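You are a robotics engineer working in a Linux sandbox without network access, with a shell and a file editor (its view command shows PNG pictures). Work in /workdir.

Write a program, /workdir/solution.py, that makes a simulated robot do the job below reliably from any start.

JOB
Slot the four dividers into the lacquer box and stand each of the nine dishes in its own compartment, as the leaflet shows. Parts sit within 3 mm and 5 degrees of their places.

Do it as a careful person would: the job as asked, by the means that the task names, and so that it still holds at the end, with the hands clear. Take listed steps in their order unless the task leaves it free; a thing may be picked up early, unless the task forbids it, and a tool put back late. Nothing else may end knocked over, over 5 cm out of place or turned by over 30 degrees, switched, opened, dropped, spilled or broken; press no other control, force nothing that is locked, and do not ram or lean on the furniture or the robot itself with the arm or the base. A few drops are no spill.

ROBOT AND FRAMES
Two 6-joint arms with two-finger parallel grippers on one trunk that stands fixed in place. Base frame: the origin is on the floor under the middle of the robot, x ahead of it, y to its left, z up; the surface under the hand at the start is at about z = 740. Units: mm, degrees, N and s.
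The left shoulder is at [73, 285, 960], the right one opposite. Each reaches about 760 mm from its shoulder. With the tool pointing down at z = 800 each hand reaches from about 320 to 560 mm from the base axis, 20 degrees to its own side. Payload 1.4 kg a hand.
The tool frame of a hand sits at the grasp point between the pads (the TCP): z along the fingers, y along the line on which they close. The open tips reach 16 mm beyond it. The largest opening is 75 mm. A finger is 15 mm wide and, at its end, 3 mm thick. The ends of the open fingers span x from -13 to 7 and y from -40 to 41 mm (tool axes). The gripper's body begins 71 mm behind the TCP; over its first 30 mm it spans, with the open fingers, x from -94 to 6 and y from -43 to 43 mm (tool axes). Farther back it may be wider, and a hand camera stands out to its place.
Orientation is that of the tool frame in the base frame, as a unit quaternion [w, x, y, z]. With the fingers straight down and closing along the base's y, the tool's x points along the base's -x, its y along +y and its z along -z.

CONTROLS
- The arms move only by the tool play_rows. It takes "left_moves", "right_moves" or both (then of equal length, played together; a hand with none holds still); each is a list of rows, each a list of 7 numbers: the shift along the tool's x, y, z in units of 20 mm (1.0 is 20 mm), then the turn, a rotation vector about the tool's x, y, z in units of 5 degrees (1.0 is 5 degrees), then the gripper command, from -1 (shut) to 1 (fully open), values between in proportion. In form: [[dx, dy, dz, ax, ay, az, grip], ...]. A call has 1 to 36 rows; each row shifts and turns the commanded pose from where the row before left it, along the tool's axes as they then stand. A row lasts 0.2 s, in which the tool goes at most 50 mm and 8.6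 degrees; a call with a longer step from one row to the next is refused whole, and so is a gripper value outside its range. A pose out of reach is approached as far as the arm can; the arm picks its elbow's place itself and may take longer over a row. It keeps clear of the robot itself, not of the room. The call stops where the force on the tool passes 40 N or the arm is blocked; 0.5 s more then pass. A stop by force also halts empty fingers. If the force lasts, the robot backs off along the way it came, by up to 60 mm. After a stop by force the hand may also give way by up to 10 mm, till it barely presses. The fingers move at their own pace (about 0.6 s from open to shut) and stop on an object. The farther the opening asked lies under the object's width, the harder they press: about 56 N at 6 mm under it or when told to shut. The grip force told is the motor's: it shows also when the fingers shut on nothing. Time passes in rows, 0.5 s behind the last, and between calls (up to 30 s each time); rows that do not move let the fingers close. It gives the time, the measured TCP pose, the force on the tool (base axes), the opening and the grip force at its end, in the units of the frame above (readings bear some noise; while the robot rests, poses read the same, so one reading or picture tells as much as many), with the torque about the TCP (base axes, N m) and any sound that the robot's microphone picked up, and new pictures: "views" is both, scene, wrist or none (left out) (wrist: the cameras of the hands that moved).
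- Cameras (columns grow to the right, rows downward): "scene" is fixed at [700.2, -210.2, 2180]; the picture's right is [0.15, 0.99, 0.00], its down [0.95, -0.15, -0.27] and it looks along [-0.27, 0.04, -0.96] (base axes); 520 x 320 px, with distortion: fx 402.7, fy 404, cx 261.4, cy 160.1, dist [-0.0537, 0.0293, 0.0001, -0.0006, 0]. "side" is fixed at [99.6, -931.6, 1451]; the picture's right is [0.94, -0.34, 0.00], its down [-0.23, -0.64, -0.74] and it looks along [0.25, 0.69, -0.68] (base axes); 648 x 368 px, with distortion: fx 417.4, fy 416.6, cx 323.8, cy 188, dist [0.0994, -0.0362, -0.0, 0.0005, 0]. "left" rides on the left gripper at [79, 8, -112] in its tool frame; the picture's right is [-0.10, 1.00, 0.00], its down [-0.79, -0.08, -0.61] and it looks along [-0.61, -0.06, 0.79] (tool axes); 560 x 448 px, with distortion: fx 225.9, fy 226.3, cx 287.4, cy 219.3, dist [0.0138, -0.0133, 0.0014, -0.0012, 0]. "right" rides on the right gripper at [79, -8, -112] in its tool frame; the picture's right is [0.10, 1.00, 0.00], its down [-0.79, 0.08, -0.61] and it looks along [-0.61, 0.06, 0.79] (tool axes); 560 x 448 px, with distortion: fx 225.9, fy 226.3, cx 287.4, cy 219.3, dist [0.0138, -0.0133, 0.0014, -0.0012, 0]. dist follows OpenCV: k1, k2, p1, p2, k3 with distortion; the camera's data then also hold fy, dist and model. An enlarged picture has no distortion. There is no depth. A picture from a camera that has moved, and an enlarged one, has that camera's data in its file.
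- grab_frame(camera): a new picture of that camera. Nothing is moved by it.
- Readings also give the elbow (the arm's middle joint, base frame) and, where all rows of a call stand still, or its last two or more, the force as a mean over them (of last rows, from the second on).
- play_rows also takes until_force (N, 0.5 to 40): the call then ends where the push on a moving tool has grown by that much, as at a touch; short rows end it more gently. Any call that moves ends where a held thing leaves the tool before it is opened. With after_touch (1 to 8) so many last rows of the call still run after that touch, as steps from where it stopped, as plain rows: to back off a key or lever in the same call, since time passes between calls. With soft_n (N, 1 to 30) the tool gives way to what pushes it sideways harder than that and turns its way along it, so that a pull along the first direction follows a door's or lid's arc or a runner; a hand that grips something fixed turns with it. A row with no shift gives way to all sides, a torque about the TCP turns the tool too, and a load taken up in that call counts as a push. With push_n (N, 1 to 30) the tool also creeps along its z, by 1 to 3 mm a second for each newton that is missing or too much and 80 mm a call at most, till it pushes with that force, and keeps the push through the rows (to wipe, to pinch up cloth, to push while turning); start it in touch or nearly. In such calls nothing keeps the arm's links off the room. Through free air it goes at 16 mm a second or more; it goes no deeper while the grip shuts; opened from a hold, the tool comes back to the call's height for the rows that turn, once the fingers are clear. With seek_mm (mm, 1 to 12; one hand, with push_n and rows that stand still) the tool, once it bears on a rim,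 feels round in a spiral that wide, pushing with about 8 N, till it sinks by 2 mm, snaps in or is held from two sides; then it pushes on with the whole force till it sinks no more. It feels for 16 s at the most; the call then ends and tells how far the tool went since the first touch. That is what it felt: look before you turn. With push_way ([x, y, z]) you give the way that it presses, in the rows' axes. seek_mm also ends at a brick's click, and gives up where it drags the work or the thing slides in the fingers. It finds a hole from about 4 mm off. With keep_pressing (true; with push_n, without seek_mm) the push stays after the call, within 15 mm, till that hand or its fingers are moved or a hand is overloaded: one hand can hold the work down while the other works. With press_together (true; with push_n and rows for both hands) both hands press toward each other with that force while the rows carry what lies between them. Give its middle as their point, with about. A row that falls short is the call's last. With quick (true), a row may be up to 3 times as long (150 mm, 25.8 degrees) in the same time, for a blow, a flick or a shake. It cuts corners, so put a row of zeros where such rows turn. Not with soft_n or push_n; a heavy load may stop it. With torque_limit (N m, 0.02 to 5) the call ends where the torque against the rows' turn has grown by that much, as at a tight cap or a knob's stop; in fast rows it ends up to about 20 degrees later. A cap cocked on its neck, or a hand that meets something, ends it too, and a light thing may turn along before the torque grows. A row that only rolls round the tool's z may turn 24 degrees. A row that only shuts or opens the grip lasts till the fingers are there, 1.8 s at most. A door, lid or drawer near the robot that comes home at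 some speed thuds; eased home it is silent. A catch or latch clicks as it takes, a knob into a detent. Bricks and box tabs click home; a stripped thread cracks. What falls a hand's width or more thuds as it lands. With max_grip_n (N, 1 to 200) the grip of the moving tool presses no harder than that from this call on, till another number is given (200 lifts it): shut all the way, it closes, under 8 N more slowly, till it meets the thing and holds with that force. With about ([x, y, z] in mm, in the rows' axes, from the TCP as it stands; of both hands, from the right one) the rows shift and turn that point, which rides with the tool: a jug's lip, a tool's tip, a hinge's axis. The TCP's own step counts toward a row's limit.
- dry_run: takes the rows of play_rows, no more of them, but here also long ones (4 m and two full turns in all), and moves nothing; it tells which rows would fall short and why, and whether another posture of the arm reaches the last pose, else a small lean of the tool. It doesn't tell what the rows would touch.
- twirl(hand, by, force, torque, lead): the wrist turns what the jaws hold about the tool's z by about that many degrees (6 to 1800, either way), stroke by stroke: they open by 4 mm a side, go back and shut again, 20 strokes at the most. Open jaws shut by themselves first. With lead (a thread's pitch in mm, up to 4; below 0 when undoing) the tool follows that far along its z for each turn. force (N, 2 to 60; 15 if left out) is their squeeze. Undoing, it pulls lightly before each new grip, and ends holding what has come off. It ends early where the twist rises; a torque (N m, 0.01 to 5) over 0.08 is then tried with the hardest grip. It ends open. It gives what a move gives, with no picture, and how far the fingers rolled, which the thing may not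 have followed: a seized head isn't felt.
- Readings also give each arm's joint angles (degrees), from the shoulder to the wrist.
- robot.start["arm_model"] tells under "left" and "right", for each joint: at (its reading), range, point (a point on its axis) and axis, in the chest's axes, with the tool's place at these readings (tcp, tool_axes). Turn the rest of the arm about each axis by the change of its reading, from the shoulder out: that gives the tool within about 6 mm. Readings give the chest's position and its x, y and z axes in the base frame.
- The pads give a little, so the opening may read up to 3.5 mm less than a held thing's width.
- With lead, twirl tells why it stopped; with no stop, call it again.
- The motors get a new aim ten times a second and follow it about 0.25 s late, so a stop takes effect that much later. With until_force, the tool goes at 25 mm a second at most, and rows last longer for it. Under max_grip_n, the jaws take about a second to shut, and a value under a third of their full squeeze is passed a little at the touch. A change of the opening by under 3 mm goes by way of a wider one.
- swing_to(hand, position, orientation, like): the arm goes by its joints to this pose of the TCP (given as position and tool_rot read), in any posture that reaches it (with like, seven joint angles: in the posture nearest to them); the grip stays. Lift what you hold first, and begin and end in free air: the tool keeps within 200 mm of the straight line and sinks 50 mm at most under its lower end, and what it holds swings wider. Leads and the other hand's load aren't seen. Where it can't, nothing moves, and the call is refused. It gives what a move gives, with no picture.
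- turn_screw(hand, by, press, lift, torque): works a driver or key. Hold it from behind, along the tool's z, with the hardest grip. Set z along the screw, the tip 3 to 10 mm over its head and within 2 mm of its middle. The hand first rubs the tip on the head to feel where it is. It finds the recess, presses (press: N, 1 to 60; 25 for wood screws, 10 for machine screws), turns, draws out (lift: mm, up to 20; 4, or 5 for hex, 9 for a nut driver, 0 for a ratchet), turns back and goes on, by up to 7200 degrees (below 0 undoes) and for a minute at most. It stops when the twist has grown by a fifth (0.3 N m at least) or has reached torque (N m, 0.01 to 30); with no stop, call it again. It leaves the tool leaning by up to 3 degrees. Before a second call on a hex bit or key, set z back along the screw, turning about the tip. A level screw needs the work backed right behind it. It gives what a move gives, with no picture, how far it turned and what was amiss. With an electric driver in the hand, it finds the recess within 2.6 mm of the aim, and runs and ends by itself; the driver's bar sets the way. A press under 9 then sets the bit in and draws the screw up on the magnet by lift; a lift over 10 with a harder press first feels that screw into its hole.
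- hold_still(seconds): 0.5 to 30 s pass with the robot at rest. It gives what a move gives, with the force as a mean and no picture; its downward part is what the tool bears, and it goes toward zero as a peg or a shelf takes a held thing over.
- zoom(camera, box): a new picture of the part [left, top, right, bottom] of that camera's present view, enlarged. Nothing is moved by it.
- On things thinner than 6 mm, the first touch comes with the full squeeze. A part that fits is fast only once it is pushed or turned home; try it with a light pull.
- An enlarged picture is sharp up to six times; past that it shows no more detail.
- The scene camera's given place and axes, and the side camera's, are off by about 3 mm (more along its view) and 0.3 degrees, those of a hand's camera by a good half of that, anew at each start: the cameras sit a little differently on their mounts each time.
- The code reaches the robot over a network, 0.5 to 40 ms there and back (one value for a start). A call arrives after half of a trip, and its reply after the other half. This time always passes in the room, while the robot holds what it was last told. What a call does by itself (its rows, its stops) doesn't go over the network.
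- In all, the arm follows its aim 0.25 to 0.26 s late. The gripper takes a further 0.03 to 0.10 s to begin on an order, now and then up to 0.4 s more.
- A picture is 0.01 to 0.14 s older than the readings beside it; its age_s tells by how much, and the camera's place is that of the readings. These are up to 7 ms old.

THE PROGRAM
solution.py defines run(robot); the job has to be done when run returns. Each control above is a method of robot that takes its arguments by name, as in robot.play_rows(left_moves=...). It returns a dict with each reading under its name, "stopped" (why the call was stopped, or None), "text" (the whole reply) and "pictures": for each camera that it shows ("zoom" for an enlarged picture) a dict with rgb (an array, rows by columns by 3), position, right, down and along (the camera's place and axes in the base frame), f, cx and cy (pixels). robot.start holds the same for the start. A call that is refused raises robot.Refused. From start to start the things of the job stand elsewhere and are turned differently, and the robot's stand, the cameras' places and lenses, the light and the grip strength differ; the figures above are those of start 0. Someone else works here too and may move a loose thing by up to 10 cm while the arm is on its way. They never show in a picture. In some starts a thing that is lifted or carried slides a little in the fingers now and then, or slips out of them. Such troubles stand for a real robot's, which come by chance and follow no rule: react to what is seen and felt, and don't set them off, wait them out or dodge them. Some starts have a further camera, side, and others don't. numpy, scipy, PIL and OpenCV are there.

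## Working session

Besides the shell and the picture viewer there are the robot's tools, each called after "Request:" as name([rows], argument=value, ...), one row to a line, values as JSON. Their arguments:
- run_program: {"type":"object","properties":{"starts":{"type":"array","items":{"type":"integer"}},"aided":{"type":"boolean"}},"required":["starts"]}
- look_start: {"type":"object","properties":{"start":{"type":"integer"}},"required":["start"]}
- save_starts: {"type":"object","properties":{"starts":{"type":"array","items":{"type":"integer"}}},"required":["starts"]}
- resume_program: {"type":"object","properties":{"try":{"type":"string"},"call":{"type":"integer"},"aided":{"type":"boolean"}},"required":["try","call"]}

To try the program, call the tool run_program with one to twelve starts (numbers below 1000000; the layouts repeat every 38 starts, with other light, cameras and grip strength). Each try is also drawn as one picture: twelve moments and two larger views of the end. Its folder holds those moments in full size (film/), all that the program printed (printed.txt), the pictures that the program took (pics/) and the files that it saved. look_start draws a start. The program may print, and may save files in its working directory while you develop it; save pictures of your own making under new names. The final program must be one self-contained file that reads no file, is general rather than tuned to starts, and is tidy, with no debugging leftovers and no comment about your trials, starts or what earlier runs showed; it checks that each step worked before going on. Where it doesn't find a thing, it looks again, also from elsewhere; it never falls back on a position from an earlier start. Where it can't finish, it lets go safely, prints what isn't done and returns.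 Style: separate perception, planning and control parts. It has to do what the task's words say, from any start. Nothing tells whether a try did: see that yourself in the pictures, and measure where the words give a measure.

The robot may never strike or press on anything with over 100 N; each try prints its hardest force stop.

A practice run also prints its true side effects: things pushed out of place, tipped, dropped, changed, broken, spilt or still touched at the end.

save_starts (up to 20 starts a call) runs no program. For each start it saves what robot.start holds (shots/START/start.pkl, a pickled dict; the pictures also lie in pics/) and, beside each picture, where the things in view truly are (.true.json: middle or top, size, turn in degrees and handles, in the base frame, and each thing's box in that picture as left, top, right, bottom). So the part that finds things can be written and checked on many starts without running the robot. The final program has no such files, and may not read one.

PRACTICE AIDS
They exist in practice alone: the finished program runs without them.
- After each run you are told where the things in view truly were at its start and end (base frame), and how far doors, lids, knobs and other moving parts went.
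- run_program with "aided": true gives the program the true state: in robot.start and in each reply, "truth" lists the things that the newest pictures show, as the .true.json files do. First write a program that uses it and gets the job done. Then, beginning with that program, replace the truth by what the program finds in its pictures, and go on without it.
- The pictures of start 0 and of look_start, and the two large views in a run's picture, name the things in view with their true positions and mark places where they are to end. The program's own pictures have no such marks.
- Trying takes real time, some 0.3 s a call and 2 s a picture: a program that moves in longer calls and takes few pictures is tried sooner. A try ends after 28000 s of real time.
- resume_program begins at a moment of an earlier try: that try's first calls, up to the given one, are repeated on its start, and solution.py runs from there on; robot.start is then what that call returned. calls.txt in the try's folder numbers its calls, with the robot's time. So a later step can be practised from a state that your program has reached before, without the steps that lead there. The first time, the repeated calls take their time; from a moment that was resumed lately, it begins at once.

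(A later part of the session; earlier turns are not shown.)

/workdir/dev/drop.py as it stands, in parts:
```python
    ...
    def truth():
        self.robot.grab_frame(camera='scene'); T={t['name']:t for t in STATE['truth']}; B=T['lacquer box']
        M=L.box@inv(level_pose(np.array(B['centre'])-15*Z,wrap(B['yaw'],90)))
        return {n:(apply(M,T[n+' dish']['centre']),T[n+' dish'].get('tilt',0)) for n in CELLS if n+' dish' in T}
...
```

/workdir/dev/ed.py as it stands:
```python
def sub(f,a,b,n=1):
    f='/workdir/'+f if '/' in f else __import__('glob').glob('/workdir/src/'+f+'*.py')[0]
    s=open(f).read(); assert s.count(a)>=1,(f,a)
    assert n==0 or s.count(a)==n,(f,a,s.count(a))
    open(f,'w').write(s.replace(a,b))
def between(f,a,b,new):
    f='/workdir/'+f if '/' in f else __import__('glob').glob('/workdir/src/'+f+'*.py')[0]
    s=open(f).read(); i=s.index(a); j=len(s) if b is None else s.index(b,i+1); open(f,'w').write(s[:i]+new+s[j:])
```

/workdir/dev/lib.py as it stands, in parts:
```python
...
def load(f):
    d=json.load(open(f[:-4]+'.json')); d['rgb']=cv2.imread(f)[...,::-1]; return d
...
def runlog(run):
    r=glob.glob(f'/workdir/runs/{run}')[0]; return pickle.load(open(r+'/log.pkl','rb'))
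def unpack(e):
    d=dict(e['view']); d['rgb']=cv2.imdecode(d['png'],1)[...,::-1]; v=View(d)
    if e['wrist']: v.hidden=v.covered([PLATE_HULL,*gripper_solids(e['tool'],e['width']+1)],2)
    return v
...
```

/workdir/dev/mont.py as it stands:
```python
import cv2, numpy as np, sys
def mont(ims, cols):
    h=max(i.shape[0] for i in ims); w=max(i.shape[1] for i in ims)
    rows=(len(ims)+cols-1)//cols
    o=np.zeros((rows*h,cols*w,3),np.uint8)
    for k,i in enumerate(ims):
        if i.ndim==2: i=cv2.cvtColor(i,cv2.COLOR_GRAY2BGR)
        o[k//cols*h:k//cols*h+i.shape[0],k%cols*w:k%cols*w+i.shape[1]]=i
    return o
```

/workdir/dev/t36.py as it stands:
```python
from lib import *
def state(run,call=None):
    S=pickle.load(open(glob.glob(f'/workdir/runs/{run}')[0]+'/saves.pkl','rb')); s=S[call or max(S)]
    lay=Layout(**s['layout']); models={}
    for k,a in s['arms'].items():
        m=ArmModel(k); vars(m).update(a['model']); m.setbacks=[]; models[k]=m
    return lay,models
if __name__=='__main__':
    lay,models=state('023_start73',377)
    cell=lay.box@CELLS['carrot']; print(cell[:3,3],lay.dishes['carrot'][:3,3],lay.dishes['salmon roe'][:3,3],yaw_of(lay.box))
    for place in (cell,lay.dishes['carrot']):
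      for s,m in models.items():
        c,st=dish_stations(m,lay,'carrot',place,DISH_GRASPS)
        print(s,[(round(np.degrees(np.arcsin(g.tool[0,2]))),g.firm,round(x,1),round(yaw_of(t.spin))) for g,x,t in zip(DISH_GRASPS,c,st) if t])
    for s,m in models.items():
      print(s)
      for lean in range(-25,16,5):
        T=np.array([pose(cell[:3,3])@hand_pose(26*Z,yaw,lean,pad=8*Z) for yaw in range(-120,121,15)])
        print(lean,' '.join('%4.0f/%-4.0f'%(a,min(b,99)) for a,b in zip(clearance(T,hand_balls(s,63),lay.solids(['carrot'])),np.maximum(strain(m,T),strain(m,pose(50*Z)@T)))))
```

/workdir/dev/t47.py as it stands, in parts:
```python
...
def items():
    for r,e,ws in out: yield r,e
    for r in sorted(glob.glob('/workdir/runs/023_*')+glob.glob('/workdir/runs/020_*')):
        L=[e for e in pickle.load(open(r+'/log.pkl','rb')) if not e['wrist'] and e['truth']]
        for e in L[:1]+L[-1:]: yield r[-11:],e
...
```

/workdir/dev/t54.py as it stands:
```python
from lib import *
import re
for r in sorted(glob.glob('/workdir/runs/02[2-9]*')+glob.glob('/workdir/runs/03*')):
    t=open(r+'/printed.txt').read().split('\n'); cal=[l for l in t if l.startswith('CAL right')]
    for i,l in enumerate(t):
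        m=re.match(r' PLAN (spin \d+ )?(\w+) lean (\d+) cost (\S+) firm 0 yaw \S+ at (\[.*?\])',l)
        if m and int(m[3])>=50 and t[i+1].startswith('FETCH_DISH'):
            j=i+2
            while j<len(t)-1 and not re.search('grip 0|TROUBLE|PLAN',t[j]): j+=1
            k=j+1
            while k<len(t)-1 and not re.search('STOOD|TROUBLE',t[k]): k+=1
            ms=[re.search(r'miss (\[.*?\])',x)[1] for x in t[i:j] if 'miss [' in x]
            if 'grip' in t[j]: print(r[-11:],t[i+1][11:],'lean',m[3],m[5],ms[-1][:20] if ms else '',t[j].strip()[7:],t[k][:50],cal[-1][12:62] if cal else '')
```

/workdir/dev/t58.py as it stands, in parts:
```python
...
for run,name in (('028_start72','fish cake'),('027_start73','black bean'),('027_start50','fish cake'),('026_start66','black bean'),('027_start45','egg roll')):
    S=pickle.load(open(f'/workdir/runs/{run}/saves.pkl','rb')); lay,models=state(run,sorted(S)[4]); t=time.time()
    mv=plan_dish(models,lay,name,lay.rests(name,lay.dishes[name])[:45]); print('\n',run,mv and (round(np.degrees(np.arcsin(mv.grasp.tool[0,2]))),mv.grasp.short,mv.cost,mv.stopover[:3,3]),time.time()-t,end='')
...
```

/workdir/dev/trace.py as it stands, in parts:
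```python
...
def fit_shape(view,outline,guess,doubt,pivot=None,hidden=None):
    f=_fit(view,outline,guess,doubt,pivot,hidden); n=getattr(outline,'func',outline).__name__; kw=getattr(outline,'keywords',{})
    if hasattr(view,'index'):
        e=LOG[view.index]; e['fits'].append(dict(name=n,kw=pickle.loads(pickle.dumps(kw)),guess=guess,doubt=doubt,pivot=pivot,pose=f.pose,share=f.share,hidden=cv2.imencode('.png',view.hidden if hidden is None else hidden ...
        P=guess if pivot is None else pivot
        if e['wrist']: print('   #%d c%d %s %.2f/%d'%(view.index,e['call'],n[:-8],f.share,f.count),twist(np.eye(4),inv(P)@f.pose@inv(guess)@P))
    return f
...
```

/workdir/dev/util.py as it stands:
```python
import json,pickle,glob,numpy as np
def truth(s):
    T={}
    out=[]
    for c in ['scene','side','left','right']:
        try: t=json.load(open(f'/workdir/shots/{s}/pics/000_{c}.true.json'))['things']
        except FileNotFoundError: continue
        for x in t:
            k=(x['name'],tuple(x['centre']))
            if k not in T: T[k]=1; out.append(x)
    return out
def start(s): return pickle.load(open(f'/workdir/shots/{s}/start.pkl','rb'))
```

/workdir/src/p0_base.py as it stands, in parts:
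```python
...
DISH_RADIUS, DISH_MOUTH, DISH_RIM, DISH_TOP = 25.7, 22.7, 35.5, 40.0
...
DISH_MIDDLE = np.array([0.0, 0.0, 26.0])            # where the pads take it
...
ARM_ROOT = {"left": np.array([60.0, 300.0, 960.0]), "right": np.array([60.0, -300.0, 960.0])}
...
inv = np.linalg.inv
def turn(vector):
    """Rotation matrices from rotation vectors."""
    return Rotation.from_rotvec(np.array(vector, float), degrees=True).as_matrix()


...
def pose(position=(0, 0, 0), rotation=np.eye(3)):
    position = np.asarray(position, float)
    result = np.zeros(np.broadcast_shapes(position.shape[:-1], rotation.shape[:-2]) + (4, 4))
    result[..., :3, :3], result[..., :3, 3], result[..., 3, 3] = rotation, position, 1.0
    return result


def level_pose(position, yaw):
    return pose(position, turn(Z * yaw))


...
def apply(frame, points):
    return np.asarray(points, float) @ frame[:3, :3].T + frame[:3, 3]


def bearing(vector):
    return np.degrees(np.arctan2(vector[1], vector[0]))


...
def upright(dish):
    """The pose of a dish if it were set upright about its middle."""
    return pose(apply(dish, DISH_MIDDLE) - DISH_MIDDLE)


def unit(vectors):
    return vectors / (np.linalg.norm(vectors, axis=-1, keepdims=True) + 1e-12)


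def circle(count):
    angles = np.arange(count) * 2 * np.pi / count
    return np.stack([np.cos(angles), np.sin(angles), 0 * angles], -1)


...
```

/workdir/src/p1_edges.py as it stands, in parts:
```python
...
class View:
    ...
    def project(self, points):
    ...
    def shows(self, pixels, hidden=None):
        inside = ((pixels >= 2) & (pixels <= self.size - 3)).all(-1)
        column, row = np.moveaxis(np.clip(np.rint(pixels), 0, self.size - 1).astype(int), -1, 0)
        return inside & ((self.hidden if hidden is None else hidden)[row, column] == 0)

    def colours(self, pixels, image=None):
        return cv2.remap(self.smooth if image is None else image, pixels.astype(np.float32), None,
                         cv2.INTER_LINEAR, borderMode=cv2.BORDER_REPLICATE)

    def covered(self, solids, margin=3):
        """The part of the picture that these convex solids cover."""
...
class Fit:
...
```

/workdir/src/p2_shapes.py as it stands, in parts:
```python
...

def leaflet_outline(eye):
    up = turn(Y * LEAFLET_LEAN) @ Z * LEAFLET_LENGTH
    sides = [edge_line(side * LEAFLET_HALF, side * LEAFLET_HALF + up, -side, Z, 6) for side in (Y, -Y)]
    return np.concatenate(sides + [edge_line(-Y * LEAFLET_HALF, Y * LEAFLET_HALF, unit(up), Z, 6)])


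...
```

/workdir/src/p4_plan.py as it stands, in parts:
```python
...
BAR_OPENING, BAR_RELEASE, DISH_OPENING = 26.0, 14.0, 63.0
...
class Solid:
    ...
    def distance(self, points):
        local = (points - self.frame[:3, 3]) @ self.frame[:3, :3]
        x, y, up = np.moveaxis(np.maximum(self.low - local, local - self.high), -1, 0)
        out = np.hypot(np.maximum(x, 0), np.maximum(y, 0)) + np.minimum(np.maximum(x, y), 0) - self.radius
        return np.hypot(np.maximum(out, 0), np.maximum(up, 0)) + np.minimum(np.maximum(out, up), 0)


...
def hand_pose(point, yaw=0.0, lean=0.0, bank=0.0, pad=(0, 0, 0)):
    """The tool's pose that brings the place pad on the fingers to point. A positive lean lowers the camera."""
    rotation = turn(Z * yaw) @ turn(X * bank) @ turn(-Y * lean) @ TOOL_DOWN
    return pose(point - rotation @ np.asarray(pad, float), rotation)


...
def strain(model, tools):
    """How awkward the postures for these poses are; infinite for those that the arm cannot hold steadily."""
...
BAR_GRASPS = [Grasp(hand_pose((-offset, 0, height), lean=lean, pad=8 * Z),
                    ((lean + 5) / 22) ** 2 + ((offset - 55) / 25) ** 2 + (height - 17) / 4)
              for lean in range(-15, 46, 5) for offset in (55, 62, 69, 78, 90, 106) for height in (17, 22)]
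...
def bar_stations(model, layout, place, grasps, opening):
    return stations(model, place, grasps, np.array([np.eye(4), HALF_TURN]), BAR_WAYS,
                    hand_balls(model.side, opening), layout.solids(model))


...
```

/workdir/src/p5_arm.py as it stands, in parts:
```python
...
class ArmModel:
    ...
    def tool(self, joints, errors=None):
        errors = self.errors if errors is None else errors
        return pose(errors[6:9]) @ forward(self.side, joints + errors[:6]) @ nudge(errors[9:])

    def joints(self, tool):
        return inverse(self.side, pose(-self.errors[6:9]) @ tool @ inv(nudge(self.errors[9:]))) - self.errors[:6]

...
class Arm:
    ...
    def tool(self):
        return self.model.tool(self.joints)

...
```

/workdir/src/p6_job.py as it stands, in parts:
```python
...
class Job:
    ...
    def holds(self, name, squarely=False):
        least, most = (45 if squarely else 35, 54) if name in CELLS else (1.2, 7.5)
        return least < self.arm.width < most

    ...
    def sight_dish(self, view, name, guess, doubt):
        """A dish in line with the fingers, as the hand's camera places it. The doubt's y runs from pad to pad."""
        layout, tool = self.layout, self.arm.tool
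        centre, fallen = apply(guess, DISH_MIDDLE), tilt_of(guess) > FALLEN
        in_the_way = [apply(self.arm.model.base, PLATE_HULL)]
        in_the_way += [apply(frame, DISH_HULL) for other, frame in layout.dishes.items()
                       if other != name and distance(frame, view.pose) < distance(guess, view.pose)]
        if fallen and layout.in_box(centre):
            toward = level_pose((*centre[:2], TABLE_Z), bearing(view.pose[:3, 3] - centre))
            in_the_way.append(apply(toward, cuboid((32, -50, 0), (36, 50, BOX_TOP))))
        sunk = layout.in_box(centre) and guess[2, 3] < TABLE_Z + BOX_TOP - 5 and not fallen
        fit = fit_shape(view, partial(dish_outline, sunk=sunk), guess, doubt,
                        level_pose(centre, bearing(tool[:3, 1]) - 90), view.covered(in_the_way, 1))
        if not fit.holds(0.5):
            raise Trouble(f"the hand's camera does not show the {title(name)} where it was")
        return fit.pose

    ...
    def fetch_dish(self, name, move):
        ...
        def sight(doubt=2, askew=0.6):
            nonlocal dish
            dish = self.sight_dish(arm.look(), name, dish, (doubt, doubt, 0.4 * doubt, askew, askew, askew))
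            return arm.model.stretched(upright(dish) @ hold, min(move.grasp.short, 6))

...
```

View /workdir/dev/a.png

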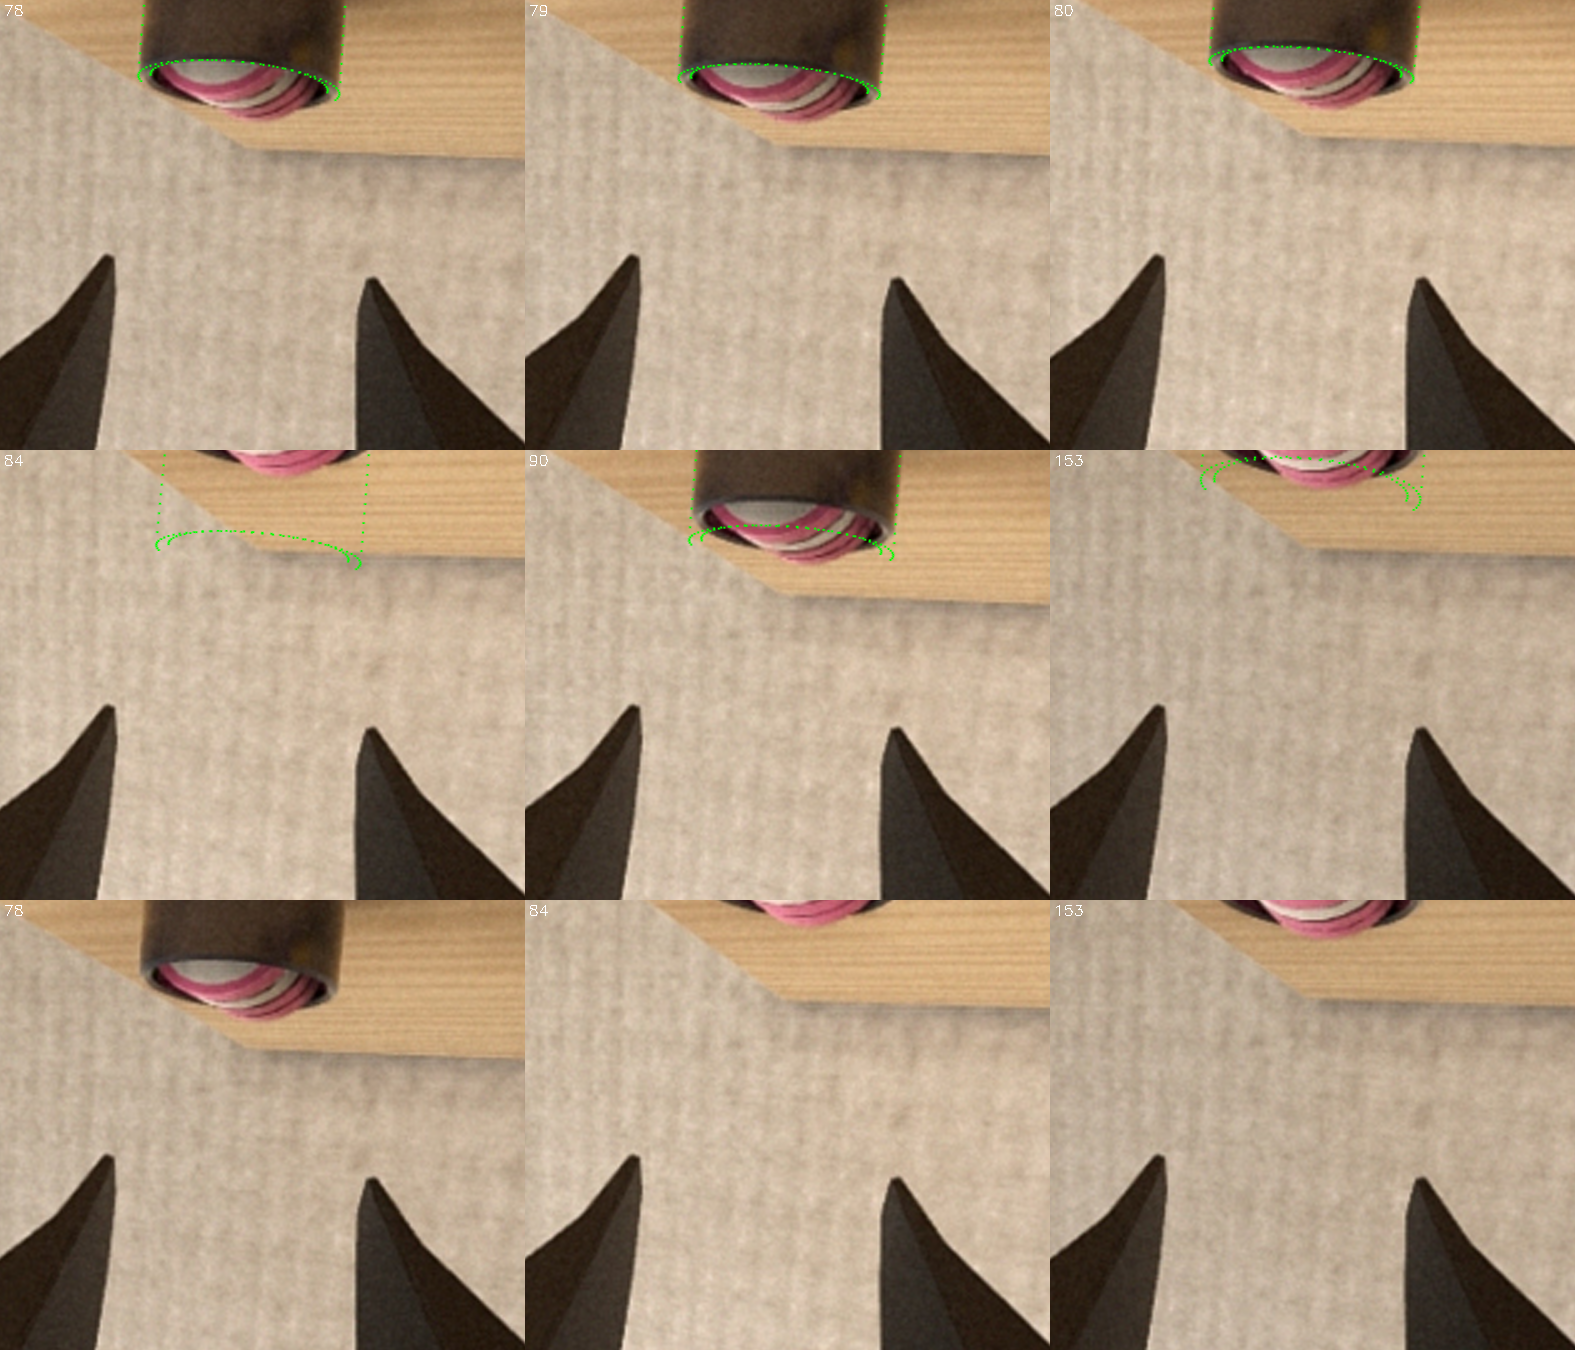

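```bash
cd /workdir/dev; cat > t55.py <<'E'
from t36 import *
lay,models=state('034_start72',258); m=models['right']; L=runlog('034_start72')
S=pickle.load(open('/workdir/runs/034_start72/saves.pkl','rb'))[258]['arms']['right']; print(S['droop'])
for i in (78,79,80,88,89,91,92,93,141,142,143,144,145):
    if not L[i]['fits'] or not L[i]['wrist']: continue
    f=L[i]['fits'][-1]; v=unpack(L[i])
    if 'guess' not in f: continue
    fits=[fit_shape(v,dish_outline,pose(s)@f['guess'],(6,6,6,.3,.3,.3),f['pivot']) for s in ((0,0,0),(0,0,-6),(6,0,-6),(6,0,0))]; g=max(fits,key=lambda f:f.share); d=g.pose
    print(i,'%.2f'%g.share,apply(d,DISH_MIDDLE),L[i]['joints'],L[i]['tool'][:3,3],end=' ')
    d=upright(d); yaw=bearing(d[:3,3]-ARM_ROOT['right']-m.errors[6:9])
    for lean,h in ((64,33),(65,35)):
        S=np.arange(-10,20,.5); T=np.array([d@hand_pose(turn(Z*yaw)@(-s,0,h),yaw=yaw,lean=lean,pad=(3,0,16)) for s in S]); e=m.joints(T)[:,2]
        print(lean,S[np.argmax(e>24)],end=' ')
    print('pad',(turn(-Z*yaw)@(apply(L[i]['tool'],(3,0,16))-d[:3,3])))
E
python3 t55.py; sed -n 258,268p /workdir/runs/034_start72/calls.txt | cut -c1-250; n=$(grep -n "FETCH_DISH fish cake c510" /workdir/runs/034_start72/printed.txt | head -1 | cut -d: -f1); sed -n "$((n-1)),$((n+24))p" /workdir/runs/034_start72/printed.txt | cut -c1-170
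```

```text
[ 0.   -0.26  0.22 -0.16  0.04  0.04]
78 0.86 [ 752.96 -520.51  766.36] [-16.06  79.89  30.29  10.09  -3.49  -0.8 ] [ 732.34 -508.42  832.77] 64 7.5 65 5.0 pad [-10.21   4.83  82.67]
79 0.91 [ 755.8  -521.03  764.39] [-16.49  81.19  28.48  10.08  -2.81  -0.52] [ 733.68 -512.63  830.85] 64 10.5 65 8.0 pad [-10.5    0.94  82.84]
80 0.89 [ 757.89 -520.71  769.72] [-16.42  79.2   31.6    7.6   -3.29  -0.7 ] [ 734.85 -513.36  839.7 ] 64 12.0 65 9.5 pad [-10.85  -0.43  86.68]
88 0.87 [ 753.21 -518.97  765.98] [-16.29  79.86  28.98  10.4   -3.09  -0.6 ] [ 734.79 -511.16  842.27] 64 7.5 65 5.0 pad [-6.69  1.43 92.79]
89 0.94 [ 755.04 -521.91  765.93] [-18.81  81.07  29.17   9.58   8.18   4.7 ] [ 732.14 -513.96  829.07] 64 10.0 65 7.5 pad [-11.18   2.53  79.54]
91 0.85 [ 759.57 -520.29  762.61] [-16.58  87.31  28.5    4.    -1.88  -0.2 ] [ 732.42 -510.94  775.78] 64 14.0 65 11.5 pad [-15.59   0.65  29.52]
92 0.84 [ 768.93 -524.92  765.06] [-16.62  89.76  22.88   8.29  -2.4   -0.5 ] [ 731.62 -512.6   774.48] 64 -10.0 65 -10.0 pad [-26.37   0.37  25.53]
93 0.87 [ 763.65 -523.21  760.67] [-16.65  90.52  20.92   9.22  -2.6   -0.48] [ 732.63 -513.81  777.04] 64 19.0 65 16.5 pad [-19.45  -0.67  32.54]
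141 0.99 [ 431.77 -128.02  772.94] [23.98 41.47 80.7  54.01  5.29 28.  ] [ 430.45 -129.68  834.65] 64 -10.0 65 -10.0 pad [-2.34 -1.06 71.44]
142 0.91 [ 755.14 -519.11  768.29] [-16.34  79.07  31.69   8.31  -3.12  -0.39] [ 733.58 -511.67  838.09] 64 9.0 65 6.5 pad [-9.57  0.14 86.34]
143 0.87 [ 757.97 -521.61  763.48] [-16.5   86.3   28.81   3.91  -2.32  -0.4 ] [ 734.69 -511.65  786.28] 64 13.0 65 10.5 pad [-11.93   2.22  39.34]
144 0.87 [ 759.15 -520.61  759.53] [-16.41  87.8   25.8    5.39  -2.5   -0.41] [ 736.31 -511.42  785.98] 64 14.0 65 11.5 pad [-11.28   1.61  43.  ]
145 0.89 [ 756.83 -519.01  754.5 ] [-16.32  90.42  22.61   6.7   -2.92  -0.52] [ 734.87 -511.09  773.85] 64 12.0 65 9.5 pad [-10.2    0.57  35.74]
258 510.6 s grab_frame
259 527.2 s play_rows
260 527.3 s grab_frame
261 529.5 s play_rows
262 531.7 s play_rows
263 533.2 s play_rows
264 536.0 s play_rows
265 536.9 s play_rows
266 540.9 s play_rows
267 541.6 s swing_to
268 549.5 s play_rows
 PLAN spin 0 right lean 65 cost 79.4 firm 0 yaw -19 at [-15.98   0.    41.1 ] via [ 608. -496.  742.]
FETCH_DISH fish cake c510
   #142 c512 dish 0.91/159 [-0.76  0.88 -0.12 -0.02  1.12 -0.01]
      step [-0.07  3.31 -0.8  -2.41  0.01 -0.21] miss [-2.01 -1.15 -4.71 -0.05  0.03 -0.07] F [ 0. -0.  0.]
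      step [ 0.04  4.21 -2.09 -2.49  0.12 -0.  ] miss [-1.16 -0.16 -1.83  0.03 -0.34  0.08] F [ 4. -2. -1.]
      step [-0.11 -0.76  2.03 -1.59  0.1   0.08] miss [-1.58 -1.36 -2.57  0.02 -0.67  0.1 ] F [-2.  0.  1.]
      step [ 0.01 -2.05  2.67 -0.81  0.58  0.31] miss [-2.5   0.29  4.79 -0.01 -0.84  0.78] F [ 1. -0.  0.]
      step [-0.04  4.41 -6.9   4.09 -0.21 -0.21] miss [ -3.08  -0.7  -10.44  -0.     0.74   0.46] F [ 0. -1. -1.]
      step [ 0.01 -1.89  2.22 -1.18  0.2   0.02] miss [-1.5   0.06 -0.11  0.11 -0.1   0.65] F [-5.  1.  1.]
   #143 c519 dish 0.86/123 [ 2.67 -1.46 -4.24 -0.01 -0.76  0.01]
      step [ 0.01 -0.79  3.   -3.   -0.68  0.  ] miss [-1.42 -0.43  1.11 -0.12 -0.91  0.05] F [ 4. -2. -1.]
      step [-0.06  5.2  -9.5   5.9  -0.04 -0.19] miss [-1.34 -1.17 -9.98 -0.07  0.68 -0.12] F [0. 1. 2.]
      step [-0.05  0.42 -3.89  3.3   0.63  0.  ] miss [0.89 0.28 3.75 0.21 0.54 0.4 ] F [ 0. -1.  0.]
      step [ 0.19 -3.33  7.38 -4.72 -0.1   0.18] miss [ 0.26  2.24  3.83  0.05 -0.14  0.58] F [-5.  2.  2.]
   #144 c524 dish 0.86/121 [ 0.83  1.32 -4.    0.07 -0.45  0.  ]
      step [ 0.02 -0.8   3.01 -2.38 -0.29 -0.  ] miss [-1.03  0.17  2.53 -0.06 -0.31  0.33] F [ 0.  1. -0.]
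      step [ 0.03 -0.53  1.38 -1.4   0.01 -0.01] miss [-0.59  0.62  3.24 -0.01 -0.86  0.36] F [-5.  1.  1.]
      step [-0.04 -0.37  0.52 -0.19  0.29  0.05] miss [-0.69  1.    4.49  0.07 -0.89  0.61] F [ 5. -1. -2.]
      step [ 0.07  4.31 -8.1   5.29 -0.43 -0.14] miss [-1.07  0.68 -4.39 -0.08  0.6   0.23] F [ 5. -2. -2.]
   #145 c529 dish 0.88/123 [-2.57  0.72 -5.08 -0.05 -0.27  0.  ]
   grip 0 -> 38.0
   grip 63.0 -> 63.0
TROUBLE c531 the fingers missed the fish cake dish [ 735. -512.  775.] 63.0
Setback: the fingers missed the fish cake dish
SURVEY #146 c545 box [501.17 -39.49] 6.9 bars 0 + 4 dishes 9 placed 8 leaflet True |egg [-0.1 -1.3] |ches[-0.1  0.9] |carr[-0.3 -0.7] |blac[0.7 0.7] |lotu[ 0.4 -0.6] |sal
SEARCH_DISH fish cake c545
```

```bash
cd /workdir/dev; cat > t60.py <<'E'
from lib import *
O=pickle.load(open('cache/dishfits.pkl','rb'))
def clutter(v,dish,hidden):
    eye=apply(inv(dish),v.pose[:3,3]); out=circle(48); out=out[out@eye>DISH_RADIUS+0.3*np.linalg.norm(eye)]
    if len(out)<3: return -1
    px=v.project(apply(dish,out[:,None]*25+np.linspace(12,31,12)[:,None]*Z)); c=v.colours(px); ok=v.shows(px,hidden)
    d=np.linalg.norm(c[:,1:]-c[:,:-1],axis=-1)[ok[:,1:]&ok[:,:-1]]
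    return np.mean(d>20) if len(d) else -1
R=[]
for o in O:
    f=o['fit']
    if o['e'] and f['pivot'] is not None:
        v=unpack(o['e']); h=cv2.imdecode(f['hidden'],0); R.append((f['share'],clutter(v,f['pose'],h),f['kw']['sunk'],o['run'],o['i'],o['name'],o['phase'],o['k']))
for sunk in (False,True):
  for lo,hi in((.3,.5),(.5,.6),(.6,.7),(.7,.8),(.8,1.1)):
    c=np.array([r[1] for r in R if lo<=r[0]<hi and r[2]==sunk]); print(sunk,lo,len(c),np.histogram(c,(-2,0,.02,.05,.1,.15,.2,.3,1))[0])
for r in R:
    if r[0]>=.5 and r[1]>.1 and not r[2] or .5<=r[0]<.66 and not r[2]: print('%.2f %.2f'%r[:2],r[3][:3],r[3][9:],r[4],r[5][:4],r[6][0],r[7],end='; ')
E
python3 t60.py
```

```text
False 0.3 15 [ 0  1  0  1  1  0  2 10]
False 0.5 17 [ 1  1  0  1  0  0  0 14]
False 0.6 14 [4 3 2 1 0 0 0 4]
False 0.7 48 [10 26  6  4  2  0  0  0]
False 0.8 150 [ 10 125   6   4   3   1   1   0]
True 0.3 4 [1 0 0 0 0 0 0 3]
True 0.5 1 [0 0 0 0 1 0 0 0]
True 0.6 3 [0 1 2 0 0 0 0 0]
True 0.7 32 [ 5 16  7  3  1  0  0  0]
True 0.8 137 [ 7 89 18 15  6  1  1  0]
0.83 0.19 027 53 114 fish D 0; 0.84 0.23 027 73 63 blac D 0; 0.74 0.11 027 73 87 kelp D 1; 0.80 0.12 027 73 88 kelp D 2; 0.65 0.01 028 48 93 fish F 1; 0.59 0.02 028 48 94 fish F 2; 0.82 0.12 028 72 148 carr F 1; 0.76 0.13 028 72 192 fish F 0; 0.64 0.53 034 57 90 fish F 0; 0.61 0.53 034 57 91 fish F 1; 0.50 0.55 034 57 92 fish F 2; 0.55 0.48 034 57 93 fish F 3; 0.50 0.61 034 57 95 fish D 1; 0.53 0.57 034 57 96 fish D 2; 0.54 0.61 034 57 99 fish D 0; 0.56 0.57 034 57 102 fish D 0; 0.59 0.58 034 57 103 fish D 1; 0.57 0.59 034 57 104 fish D 2; 0.59 0.06 034 72 90 fish F 0; 0.62 0.04 034 72 91 fish F 1; 0.60 0.03 034 72 92 fish F 2; 0.83 0.14 034 72 137 carr F 1; 0.50 0.55 034 83 84 fish F 0; 0.51 0.55 034 83 85 fish F 1; 0.51 0.55 034 83 86 fish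 D 0; 0.69 0.49 034 83 100 fish D 1; 0.58 -1.00 034 83 101 fish F 0; 0.65 -1.00 034 83 115 fish D 0; 0.57 0.49 034 83 117 fish F 0; 0.56 0.62 034 83 118 fish F 1; 0.53 0.61 034 83 119 fish D 0; 0.69 0.49 034 83 125 fish F 0; 0.65 -1.00 034 83 133 fish F 0; 0.64 -1.00 034 83 134 fish D 0; 
```

```bash
cd /workdir/dev; cat > e.py <<'E'
from ed import *
sub('p2','''def leaflet_outline(eye):''','''def wall_is_plain(view, dish, hidden):
    """Whether the picture is smooth where this dish's wall would be. If not, the fit has taken the food for the wall."""
    eye, outward = apply(inv(dish), view.pose[:3, 3]), circle(48)
    pixels = view.project(apply(dish, 25 * outward[:, None] + np.outer(np.linspace(12, 31, 12), Z)))
    shown = view.shows(pixels, hidden) & (outward @ eye > DISH_RADIUS + 0.3 * np.linalg.norm(eye))[:, None]
    jumps = np.linalg.norm(np.diff(view.colours(pixels), axis=1), axis=-1)[shown[:, 1:] & shown[:, :-1]] > 20
    return jumps.sum() <= 0.35 * len(jumps) + 2


def fit_dish(view, guess, doubt, pivot, hidden, sunk):
    """Fit a dish near its guess. Stripes in the food can lead a wide search astray, so narrow ones follow if need be."""
    best = Fit(guess, 0.0, 0)
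    for shift, width in zip((0 * X, 0 * X, -Z, X, -X, Y, -Y, Z, -2 * Z), (1, *[0.4] * 8)):
        start = pivot @ pose(shift * doubt[:3]) @ inv(pivot) @ guess
        fit = fit_shape(view, partial(dish_outline, sunk=sunk), start, np.repeat([width, 1], 3) * doubt, pivot, hidden)
        if fit.holds(best.share + 0.04) and wall_is_plain(view, fit.pose, hidden):
            best = fit
        if best.holds(0.8):
            break
    return best


def leaflet_outline(eye):''')
sub('p6','''        fit = fit_shape(view, partial(dish_outline, sunk=sunk), guess, doubt,
                        level_pose(centre, bearing(tool[:3, 1]) - 90), view.covered(in_the_way, 1))
''','''        fit = fit_dish(view, guess, doubt, level_pose(centre, bearing(tool[:3, 1]) - 90), view.covered(in_the_way, 1), sunk)
''')
sub('p6','(doubt, doubt, 0.4 * doubt, askew','(doubt, doubt, 0.7 * doubt, askew')
E
python3 e.py; cat > t61.py <<'E'
from lib import *
O=pickle.load(open('cache/dishfits.pkl','rb'))
for o in O:
    f=o['fit']
    if o['e'] and f['pivot'] is not None:
        v=unpack(o['e']); h=cv2.imdecode(f['hidden'],0); d=list(f['doubt']); P=f['pivot']
        if o['phase']=='FETCH': d[2]=.7*d[0]
        g=fit_dish(v,f['guess'],tuple(d),P,h,f['kw']['sunk'])
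        if abs(g.share-f['share'])>.07 and max(g.share,f['share'])>.5: print('%.2f %.2f %.0f'%(f['share'],g.share,distance(g.pose,f['pose'])),o['run'][:3],o['run'][9:],o['i'],o['name'][:4],o['phase'][0],o['k'],end='; ')
E
python3 t61.py; sed -n 1,60p ../src/p2_shapes.py
```

```text
0.74 0.82 1 027 50 171 carr F 1; 0.84 0.93 3 028 53 89 ches F 0; 0.80 0.94 2 028 61 61 blac F 1; 0.64 0.81 12 034 57 90 fish F 0; 0.61 0.00 5 034 57 91 fish F 1; 0.55 0.00 2 034 57 93 fish F 3; 0.53 0.00 0 034 57 96 fish D 2; 0.54 0.00 2 034 57 99 fish D 0; 0.56 0.00 6 034 57 102 fish D 0; 0.59 0.00 0 034 57 103 fish D 1; 0.57 0.00 0 034 57 104 fish D 2; 0.71 0.84 0 034 68 86 egg  D 1; 0.59 0.93 6 034 72 90 fish F 0; 0.62 0.83 8 034 72 91 fish F 1; 0.37 0.82 11 034 72 153 fish F 0; 0.50 0.77 17 034 83 84 fish F 0; 0.51 0.00 3 034 83 85 fish F 1; 0.51 0.00 4 034 83 86 fish D 0; 0.69 0.00 11 034 83 100 fish D 1; 0.65 0.73 7 034 83 115 fish D 0; 0.57 0.72 18 034 83 117 fish F 0; 0.56 0.00 2 034 83 118 fish F 1; 0.53 0.00 6 034 83 119 fish D 0; 0.69 0.00 8 034 83 125 fish F 0; BAR_CONTRAST = {("plain", "tray"): WOODINESS, ("plain", "box"): LIGHTNESS,
                ("black", "tray"): -BLUENESS, ("black", "box"): -REDNESS}
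BAR_BLOOM = {"plain": 0.1, "black": -0.03}      # a light thing looks a little wider than it is, a dark one narrower


def box_outline(eye, filled=()):
    """The rim and the slots, and the top edges of the dividers that are in; filled lists (kind, pose)."""
    edges = []
    pieces = ((-113, -SLOT_AT - 7), (-SLOT_AT + 7, SLOT_AT - 7), (SLOT_AT + 7, 113))
    for quarter in range(4):
        wall = level_pose((0, 0, 0), 90 * quarter)
        lines = [edge_line((BOX_OUTER, -119, BOX_TOP), (BOX_OUTER, 119, BOX_TOP), X, LIGHTNESS, 4)
                 ] if eye @ wall[:3, 0] < BOX_OUTER else []
        lines += [edge_line((BOX_INNER, a, BOX_TOP), (BOX_INNER, b, BOX_TOP), -X, REDNESS, 4) for a, b in pieces]
        for slot in (-SLOT_AT, SLOT_AT):
            mouth = apply(wall, (BOX_LINER, slot, 0))
            free = all(abs(apply(inv(frame), mouth)[1]) > 5 for _, frame in filled)
            if free and BOX_LINER - eye @ wall[:3, 0] > 0.2 * eye[2]:
                lines += [edge_line((BOX_LINER, slot + side * SLOT_HALF, 10), (BOX_LINER, slot + side * SLOT_HALF, 25),
                                    side * Y, GLOW) for side in (-1, 1)]
        edges.append(moved_edges(wall, np.concatenate(lines)))
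    for kind, frame in filled:
        across = apply(inv(frame), eye)[1]
        for side in (-1, 1):
            if kind == "plain" or side * across < BAR_SIDE:
                toward, measure = (-side * Y, LIGHTNESS) if kind == "plain" else (side * Y, REDNESS)
                edges += [moved_edges(frame, edge_line((a, side * BAR_SIDE, BAR_TOP), (b, side * BAR_SIDE, BAR_TOP),
                                                       toward, measure, 4)) for a, b in pieces]
    return np.concatenate(edges)


def bar_outline(eye, kind, ground):
    """A divider's silhouette against the tray or the box, and the edges of its top face.

    Black lacquer mirrors the ground where it is seen at a grazing angle, and is as dark as its top where it is not.
    """
    contrast = BAR_CONTRAST[kind, ground]
    half, middle = np.array([BAR_HALF, BAR_SIDE + BAR_BLOOM[kind], BAR_TOP / 2]), Z * BAR_TOP / 2
    edges = []
    for first, second in itertools.combinations((X, -X, Y, -Y, -Z, Z), 2):
        along = np.cross(first, second)
        seen = [(eye - middle) @ face > half @ np.abs(face) for face in (first, second)]
        crease = all(seen) and second[2] > 0
        if along.any() and (seen[0] != seen[1] or crease):
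            centre, reach = middle + half * (first + second), (half - 0.8) * along
            line = edge_line(centre - reach, centre + reach, -first if seen[1] else -second,
                             ANY_CHANGE if crease else contrast, np.abs(along) @ (2.5, 0.4, 1.5))
            facing = unit(eye - line[:, 0]) @ (first if seen[0] else second)
            edges.append(line if kind == "plain" else line[facing < 0.35 if crease else facing > 0.15])
    edges = np.concatenate(edges)
    in_notch = (np.abs(np.abs(edges[:, 0, 0]) - SLOT_AT) < NOTCH_MOUTH) & ((edges[:, 0, 2] > 1) == (kind == "plain"))
    return edges[~in_notch]


def bar_ends_there(view, bar, kind, ground):
    """Whether the divider's colour stops at its near end. Its long edges fit as well when it lies farther along."""
    inside = np.linspace((3 - BAR_HALF, 0, BAR_TOP), (8 - BAR_HALF, 0, BAR_TOP), 5)
    end_face_shows = apply(inv(bar), view.pose[:3, 3])[0] < -BAR_HALF
    beyond = inside - 11 * X - Z * BAR_TOP * end_face_shows
    on, off = np.median(view.colours(view.project(apply(bar, np.stack([inside, beyond])))), 1)
```

```bash
cd /workdir/dev; cat > t62.py <<'E'
import glob,re,collections
R=collections.defaultdict(list)
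for r in sorted(glob.glob('/workdir/runs/02[2-9]*')+glob.glob('/workdir/runs/03[4-9]*')+glob.glob('/workdir/runs/04*')):
    cur=None;pl=[];bar=False
    for l in open(r+'/printed.txt'):
        if l.startswith('FETCH_BAR'): pl=[];bar=True
        if l.startswith('FETCH_DISH'): bar=False
        m=re.match(r' PLAN (spin \d+ )?(\w+) lean (-?\d+) cost (\S+).*at \[ *(\S+)',l)
        if m and bar: pl.append((float(m[4]),int(m[3]),m[2][0],m[5]))
        if l.startswith('DELIVER_BAR'): bar=False
        if l.startswith(' INSERTED') and pl: R[min(pl)[1],min(pl)[3]].append('True' in l)
for k in sorted(R): print(k,sum(R[k]),len(R[k]),end='; ')
E
python3 t62.py; echo; cat > t63.py <<'E'
from t36 import *
lay,models=state('034_start72',193); m=models['right']; name='fish cake'
for extra in (0,15,30):
  dish=lay.dishes[name]; inward=unit((ARM_ROOT['right']+m.errors[6:9]-dish[:3,3])*[1,1,0]); dish=pose(-extra*inward)@dish; print('r',np.linalg.norm((ARM_ROOT['right']+m.errors[6:9]-dish[:3,3])[:2]))
  for off in (69,90,106):
    row=[]
    for lean in range(15,46,5):
        g=hand_pose((-off,0,17),lean=lean,pad=8*Z); best=None
        for th in range(30,90,5):
            n=turn(Z*th)@inward; bar=level_pose(dish[:3,3]-n*42+8*Z,bearing(n)+90)@pose(-88*X)
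            if strain(m,(bar@g)[None])[0]<8: best=th; break
        row.append((lean,best))
    print(off,row)
for run in ('034_start72','034_start88','034_start104','034_start83'):
  S=pickle.load(open(f'/workdir/runs/{run}/saves.pkl','rb')); c=[c for c in sorted(S) if len(S[c]['layout']['filled'])==4][0]; lay,models=state(run,c); m=models['right']
  for k in (2,3):
    l2=replace(lay,filled=[f for i,f in enumerate(lay.filled) if i!=k]); costs,_=bar_stations(m,l2,lay.box@lay.filled[k][1],BAR_GRASPS,BAR_OPENING)
    print(run,k,[(round(np.degrees(np.arcsin(g.tool[0,2]))),round(-apply(g.tool,8*Z)[0]),round(apply(g.tool,8*Z)[2]),round(float(c),1)) for g,c in zip(BAR_GRASPS,costs) if np.isfinite(c) and g.tool[0,2]>.4 and apply(g.tool,8*Z)[0]<-65])
E
python3 t63.py
```

```text
(-15, '-69.') 15 15; (-10, '-69.') 5 6; (-5, '-55.') 71 76; (-5, '-69.') 5 5; (0, '-55.') 16 17; (0, '-62.') 1 1; (0, '-69.') 8 9; (0, '-78.') 1 1; (5, '-55.') 10 10; (5, '-62.') 5 5; (5, '-69.') 69 78; (10, '-55.') 8 9; (10, '-62.') 5 5; (10, '-69.') 9 13; (15, '-69.') 3 4; (20, '-62.') 4 4; (20, '-69.') 3 9; (25, '-69.') 6 12; (30, '-62.') 3 3; (40, '-69.') 2 3; 
r 744.6456120510792
69 [(15, None), (20, None), (25, 85), (30, 75), (35, 70), (40, 65), (45, 60)]
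90 [(15, None), (20, 85), (25, 75), (30, 70), (35, 65), (40, 60), (45, 60)]
106 [(15, None), (20, 80), (25, 70), (30, 65), (35, 65), (40, 60), (45, 55)]
r 759.6456120510793
69 [(15, None), (20, None), (25, None), (30, 85), (35, 75), (40, 70), (45, 65)]
90 [(15, None), (20, None), (25, 85), (30, 75), (35, 70), (40, 65), (45, 60)]
106 [(15, None), (20, 85), (25, 75), (30, 70), (35, 65), (40, 65), (45, 60)]
r 774.6456120510792
69 [(15, None), (20, None), (25, None), (30, None), (35, 80), (40, 75), (45, 70)]
90 [(15, None), (20, None), (25, None), (30, 80), (35, 75), (40, 70), (45, 65)]
106 [(15, None), (20, None), (25, 85), (30, 75), (35, 70), (40, 65), (45, 65)]
034_start72 2 [(25, 69, 17, 0.2), (25, 69, 22, 0.1), (25, 78, 17, 0.1), (25, 78, 22, 0.1), (25, 90, 17, 0.2), (25, 90, 22, 0.1), (25, 106, 22, 1.3), (30, 69, 17, 0.2), (30, 69, 22, 0.2), (30, 78, 17, 0.2), (30, 78, 22, 0.1), (30, 90, 17, 0.3), (30, 90, 22, 0.2), (30, 106, 22, 1.6), (35, 69, 17, 0.2), (35, 69, 22, 0.2), (35, 78, 17, 0.2), (35, 78, 22, 0.2), (35, 90, 17, 0.4), (35, 90, 22, 0.3), (35, 106, 22, 2.1), (40, 69, 17, 0.3), (40, 69, 22, 0.3), (40, 78, 17, 0.3), (40, 78, 22, 0.3), (40, 90, 17, 0.6), (40, 90, 22, 0.4), (45, 69, 17, 0.4), (45, 69, 22, 0.4), (45, 78, 17, 0.4), (45, 78, 22, 0.4), (45, 90, 17, 0.7), (45, 90, 22, 0.6)]
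034_start72 3 [(25, 69, 17, 0.2), (25, 69, 22, 0.2), (25, 78, 17, 0.2), (25, 78, 22, 0.2), (25, 90, 17, 0.3), (25, 90, 22, 0.2), (25, 106, 22, 1.4), (30, 69, 17, 0.3), (30, 69, 22, 0.3), (30, 78, 17, 0.3), (30, 78, 22, 0.3), (30, 90, 17, 0.4), (30, 90, 22, 0.3), (30, 106, 22, 1.8), (35, 69, 17, 0.4), (35, 69, 22, 0.4), (35, 78, 17, 0.4), (35, 78, 22, 0.4), (35, 90, 17, 0.6), (35, 90, 22, 0.5), (35, 106, 22, 2.3), (40, 69, 17, 0.5), (40, 69, 22, 0.5), (40, 78, 17, 0.5), (40, 78, 22, 0.5), (40, 90, 17, 0.8), (40, 90, 22, 0.7), (45, 69, 17, 0.7), (45, 69, 22, 0.6), (45, 78, 17, 0.7), (45, 78, 22, 0.7), (45, 90, 17, 1.0), (45, 90, 22, 0.9)]
034_start88 2 [(25, 69, 17, 0.4), (25, 69, 22, 0.3), (25, 78, 17, 0.3), (25, 78, 22, 0.3), (25, 90, 17, 0.4), (25, 90, 22, 0.4), (25, 106, 22, 1.5), (30, 69, 17, 0.5), (30, 69, 22, 0.5), (30, 78, 17, 0.5), (30, 78, 22, 0.5), (30, 90, 17, 0.6), (30, 90, 22, 0.5), (30, 106, 22, 2.0), (35, 69, 17, 0.7), (35, 69, 22, 0.7), (35, 78, 17, 0.7), (35, 78, 22, 0.7), (35, 90, 17, 0.9), (35, 90, 22, 0.8), (35, 106, 22, 2.7), (40, 69, 17, 0.9), (40, 69, 22, 0.9), (40, 78, 17, 0.9), (40, 78, 22, 0.9), (40, 90, 17, 1.2), (40, 90, 22, 1.1), (45, 69, 17, 1.2), (45, 69, 22, 1.2), (45, 78, 17, 1.2), (45, 78, 22, 1.2), (45, 90, 17, 1.6), (45, 90, 22, 1.4)]
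034_start88 3 [(25, 69, 17, 0.4), (25, 69, 22, 0.4), (25, 78, 17, 0.4), (25, 78, 22, 0.4), (25, 90, 17, 0.5), (25, 90, 22, 0.4), (25, 106, 22, 1.6), (30, 69, 17, 0.6), (30, 69, 22, 0.6), (30, 78, 17, 0.6), (30, 78, 22, 0.6), (30, 90, 17, 0.7), (30, 90, 22, 0.7), (30, 106, 22, 2.1), (35, 69, 17, 0.8), (35, 69, 22, 0.8), (35, 78, 17, 0.9), (35, 78, 22, 0.8), (35, 90, 17, 1.0), (35, 90, 22, 0.9), (35, 106, 22, 2.8), (40, 69, 17, 1.1), (40, 69, 22, 1.1), (40, 78, 17, 1.1), (40, 78, 22, 1.1), (40, 90, 17, 1.4), (40, 90, 22, 1.3), (45, 69, 17, 1.4), (45, 69, 22, 1.4), (45, 78, 17, 1.5), (45, 78, 22, 1.4), (45, 90, 17, 1.9), (45, 90, 22, 1.7)]
034_start104 2 [(25, 69, 17, 0.4), (25, 69, 22, 0.4), (25, 78, 17, 0.6), (25, 78, 22, 0.6), (30, 69, 17, 0.6), (30, 69, 22, 0.6), (30, 78, 17, 1.9), (30, 78, 22, 1.9), (35, 69, 17, 1.0), (35, 69, 22, 1.1), (40, 69, 17, 1.4), (40, 69, 22, 1.4)]
034_start104 3 [(25, 69, 17, 0.5), (25, 69, 22, 0.5), (25, 78, 17, 0.6), (25, 78, 22, 0.6), (30, 69, 17, 0.7), (30, 69, 22, 0.7), (30, 78, 17, 1.3), (30, 78, 22, 1.3), (35, 69, 17, 1.0), (35, 69, 22, 1.1), (35, 78, 17, 2.0), (35, 78, 22, 2.5), (40, 69, 17, 1.4), (40, 69, 22, 1.4), (45, 69, 17, 1.9), (45, 69, 22, 1.9)]
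034_start83 2 [(25, 69, 17, 0.4), (25, 69, 22, 0.4), (25, 78, 17, 0.4), (25, 78, 22, 0.3), (25, 90, 17, 0.6), (25, 90, 22, 0.6), (30, 69, 17, 0.5), (30, 69, 22, 0.5), (30, 78, 17, 0.6), (30, 78, 22, 0.6), (30, 90, 17, 1.6), (30, 90, 22, 1.6), (35, 69, 17, 0.7), (35, 69, 22, 0.7), (35, 78, 17, 0.8), (35, 78, 22, 0.9), (40, 69, 17, 1.0), (40, 69, 22, 1.0), (40, 78, 17, 1.2), (40, 78, 22, 1.2), (45, 69, 17, 1.3), (45, 69, 22, 1.3), (45, 78, 17, 1.6), (45, 78, 22, 1.6)]
034_start83 3 [(25, 69, 17, 0.5), (25, 69, 22, 0.5), (25, 78, 17, 0.5), (25, 78, 22, 0.4), (25, 90, 17, 0.9), (25, 90, 22, 0.9), (30, 69, 17, 0.7), (30, 69, 22, 0.7), (30, 78, 17, 0.7), (30, 78, 22, 0.7), (30, 90, 17, 3.1), (30, 90, 22, 3.2), (35, 69, 17, 0.9), (35, 69, 22, 0.9), (35, 78, 17, 1.1), (35, 78, 22, 1.2), (40, 69, 17, 1.2), (40, 69, 22, 1.2), (40, 78, 17, 1.5), (40, 78, 22, 1.6), (45, 69, 17, 1.6), (45, 69, 22, 1.6)]
```

```bash
cd /workdir/dev; cat > t64.py <<'E'
from lib import *
import re
E={}
for r in sorted(glob.glob('/workdir/runs/0[23]*')):
    for l in open(r+'/printed.txt'):
        if l.startswith('CAL right'): E[int(r.split('start')[1])]=np.array(re.search(r'\[(.*)\]',l)[1].split(),float)
print(sorted((round(float(e[1:4].sum()),1),round(float(e[6])),s) for s,e in E.items()))
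R=[]
for s in range(38):
    T=util.truth(s); T=T.values() if isinstance(T,dict) else T
    d=[(np.hypot(t['centre'][0]-60,t['centre'][1]+300),t['name'],t['centre'][:2]) for t in T if 'dish' in t['name']]; R.append((round(max(d)[0]),s,max(d)[2]))
print(sorted(R)[::-1][:12])
E
python3 t64.py; python3 t54.py | grep 034_ | cut -c1-200
```

```text
[(-4.3, -18, 53), (-4.2, -25, 72), (-3.3, -9, 44), (-1.9, -17, 42), (-1.0, -13, 66), (-0.9, -2, 69), (-0.9, 1, 104), (-0.8, -9, 60), (-0.5, -9, 64), (-0.4, -4, 68), (-0.2, -13, 51), (0.0, 3, 39), (0.4, 3, 75), (0.6, -2, 43), (0.7, 1, 59), (0.7, 2, 71), (0.9, -1, 52), (1.0, 3, 63), (1.4, 10, 47), (1.6, 11, 48), (1.8, 8, 70), (1.9, 3, 65), (2.0, -2, 61), (2.1, 15, 74), (2.3, 2, 56), (2.3, 11, 50), (2.4, 2, 88), (2.5, 7, 73), (2.6, 5, 58), (2.7, 14, 67), (2.8, 15, 54), (4.2, 15, 100), (4.5, 20, 83), (4.6, 11, 45), (5.1, 18, 57), (5.2, 21, 49), (5.6, 17, 46)]
[(742, 12, [801.0, -270.0]), (735, 28, [793.0, -356.0]), (730, 7, [787.0, -362.0]), (726, 34, [753.0, -517.0]), (719, 6, [779.0, -320.0]), (711, 24, [727.0, -546.0]), (698, 9, [755.0, -364.0]), (695, 10, [754.0, -332.0]), (691, 36, [751.0, -324.0]), (673, 3, [732.0, -266.0]), (671, 2, [730.0, -267.0]), (668, 1, [712.0, -446.0])]
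034_start72 fish cake c510 lean 65 [-15.98   0.    41.1 ] [-1.07  0.68 -4.39 - -> 38.0 TROUBLE c531 the fingers missed the fish cake dish [  0.44   0.83  -1.24  -3.77  -0.74  -1.08 -25.45 
034_start83 egg roll c206 lean 62 [-3.66  0.   36.4 ] [ 1.55 -0.38  3.43 - -> 49.9  STOOD egg roll [ 166.68 -381.35  -12.66] 3.7 true [ 0.08  0.27  0.8   3.46 -0.46 -4.43 20.07 -8.16 -
034_start88 fish cake c303 lean 64 [-3.88  0.   39.2 ] [ 0.    0.01  0.98   -> 49.8  STOOD fish cake [ 172.   -300.69   -3.36] 2.8 tru [-0.4  -0.19  0.26  2.35 -1.13 -1.14  1.59  4.83 -
```

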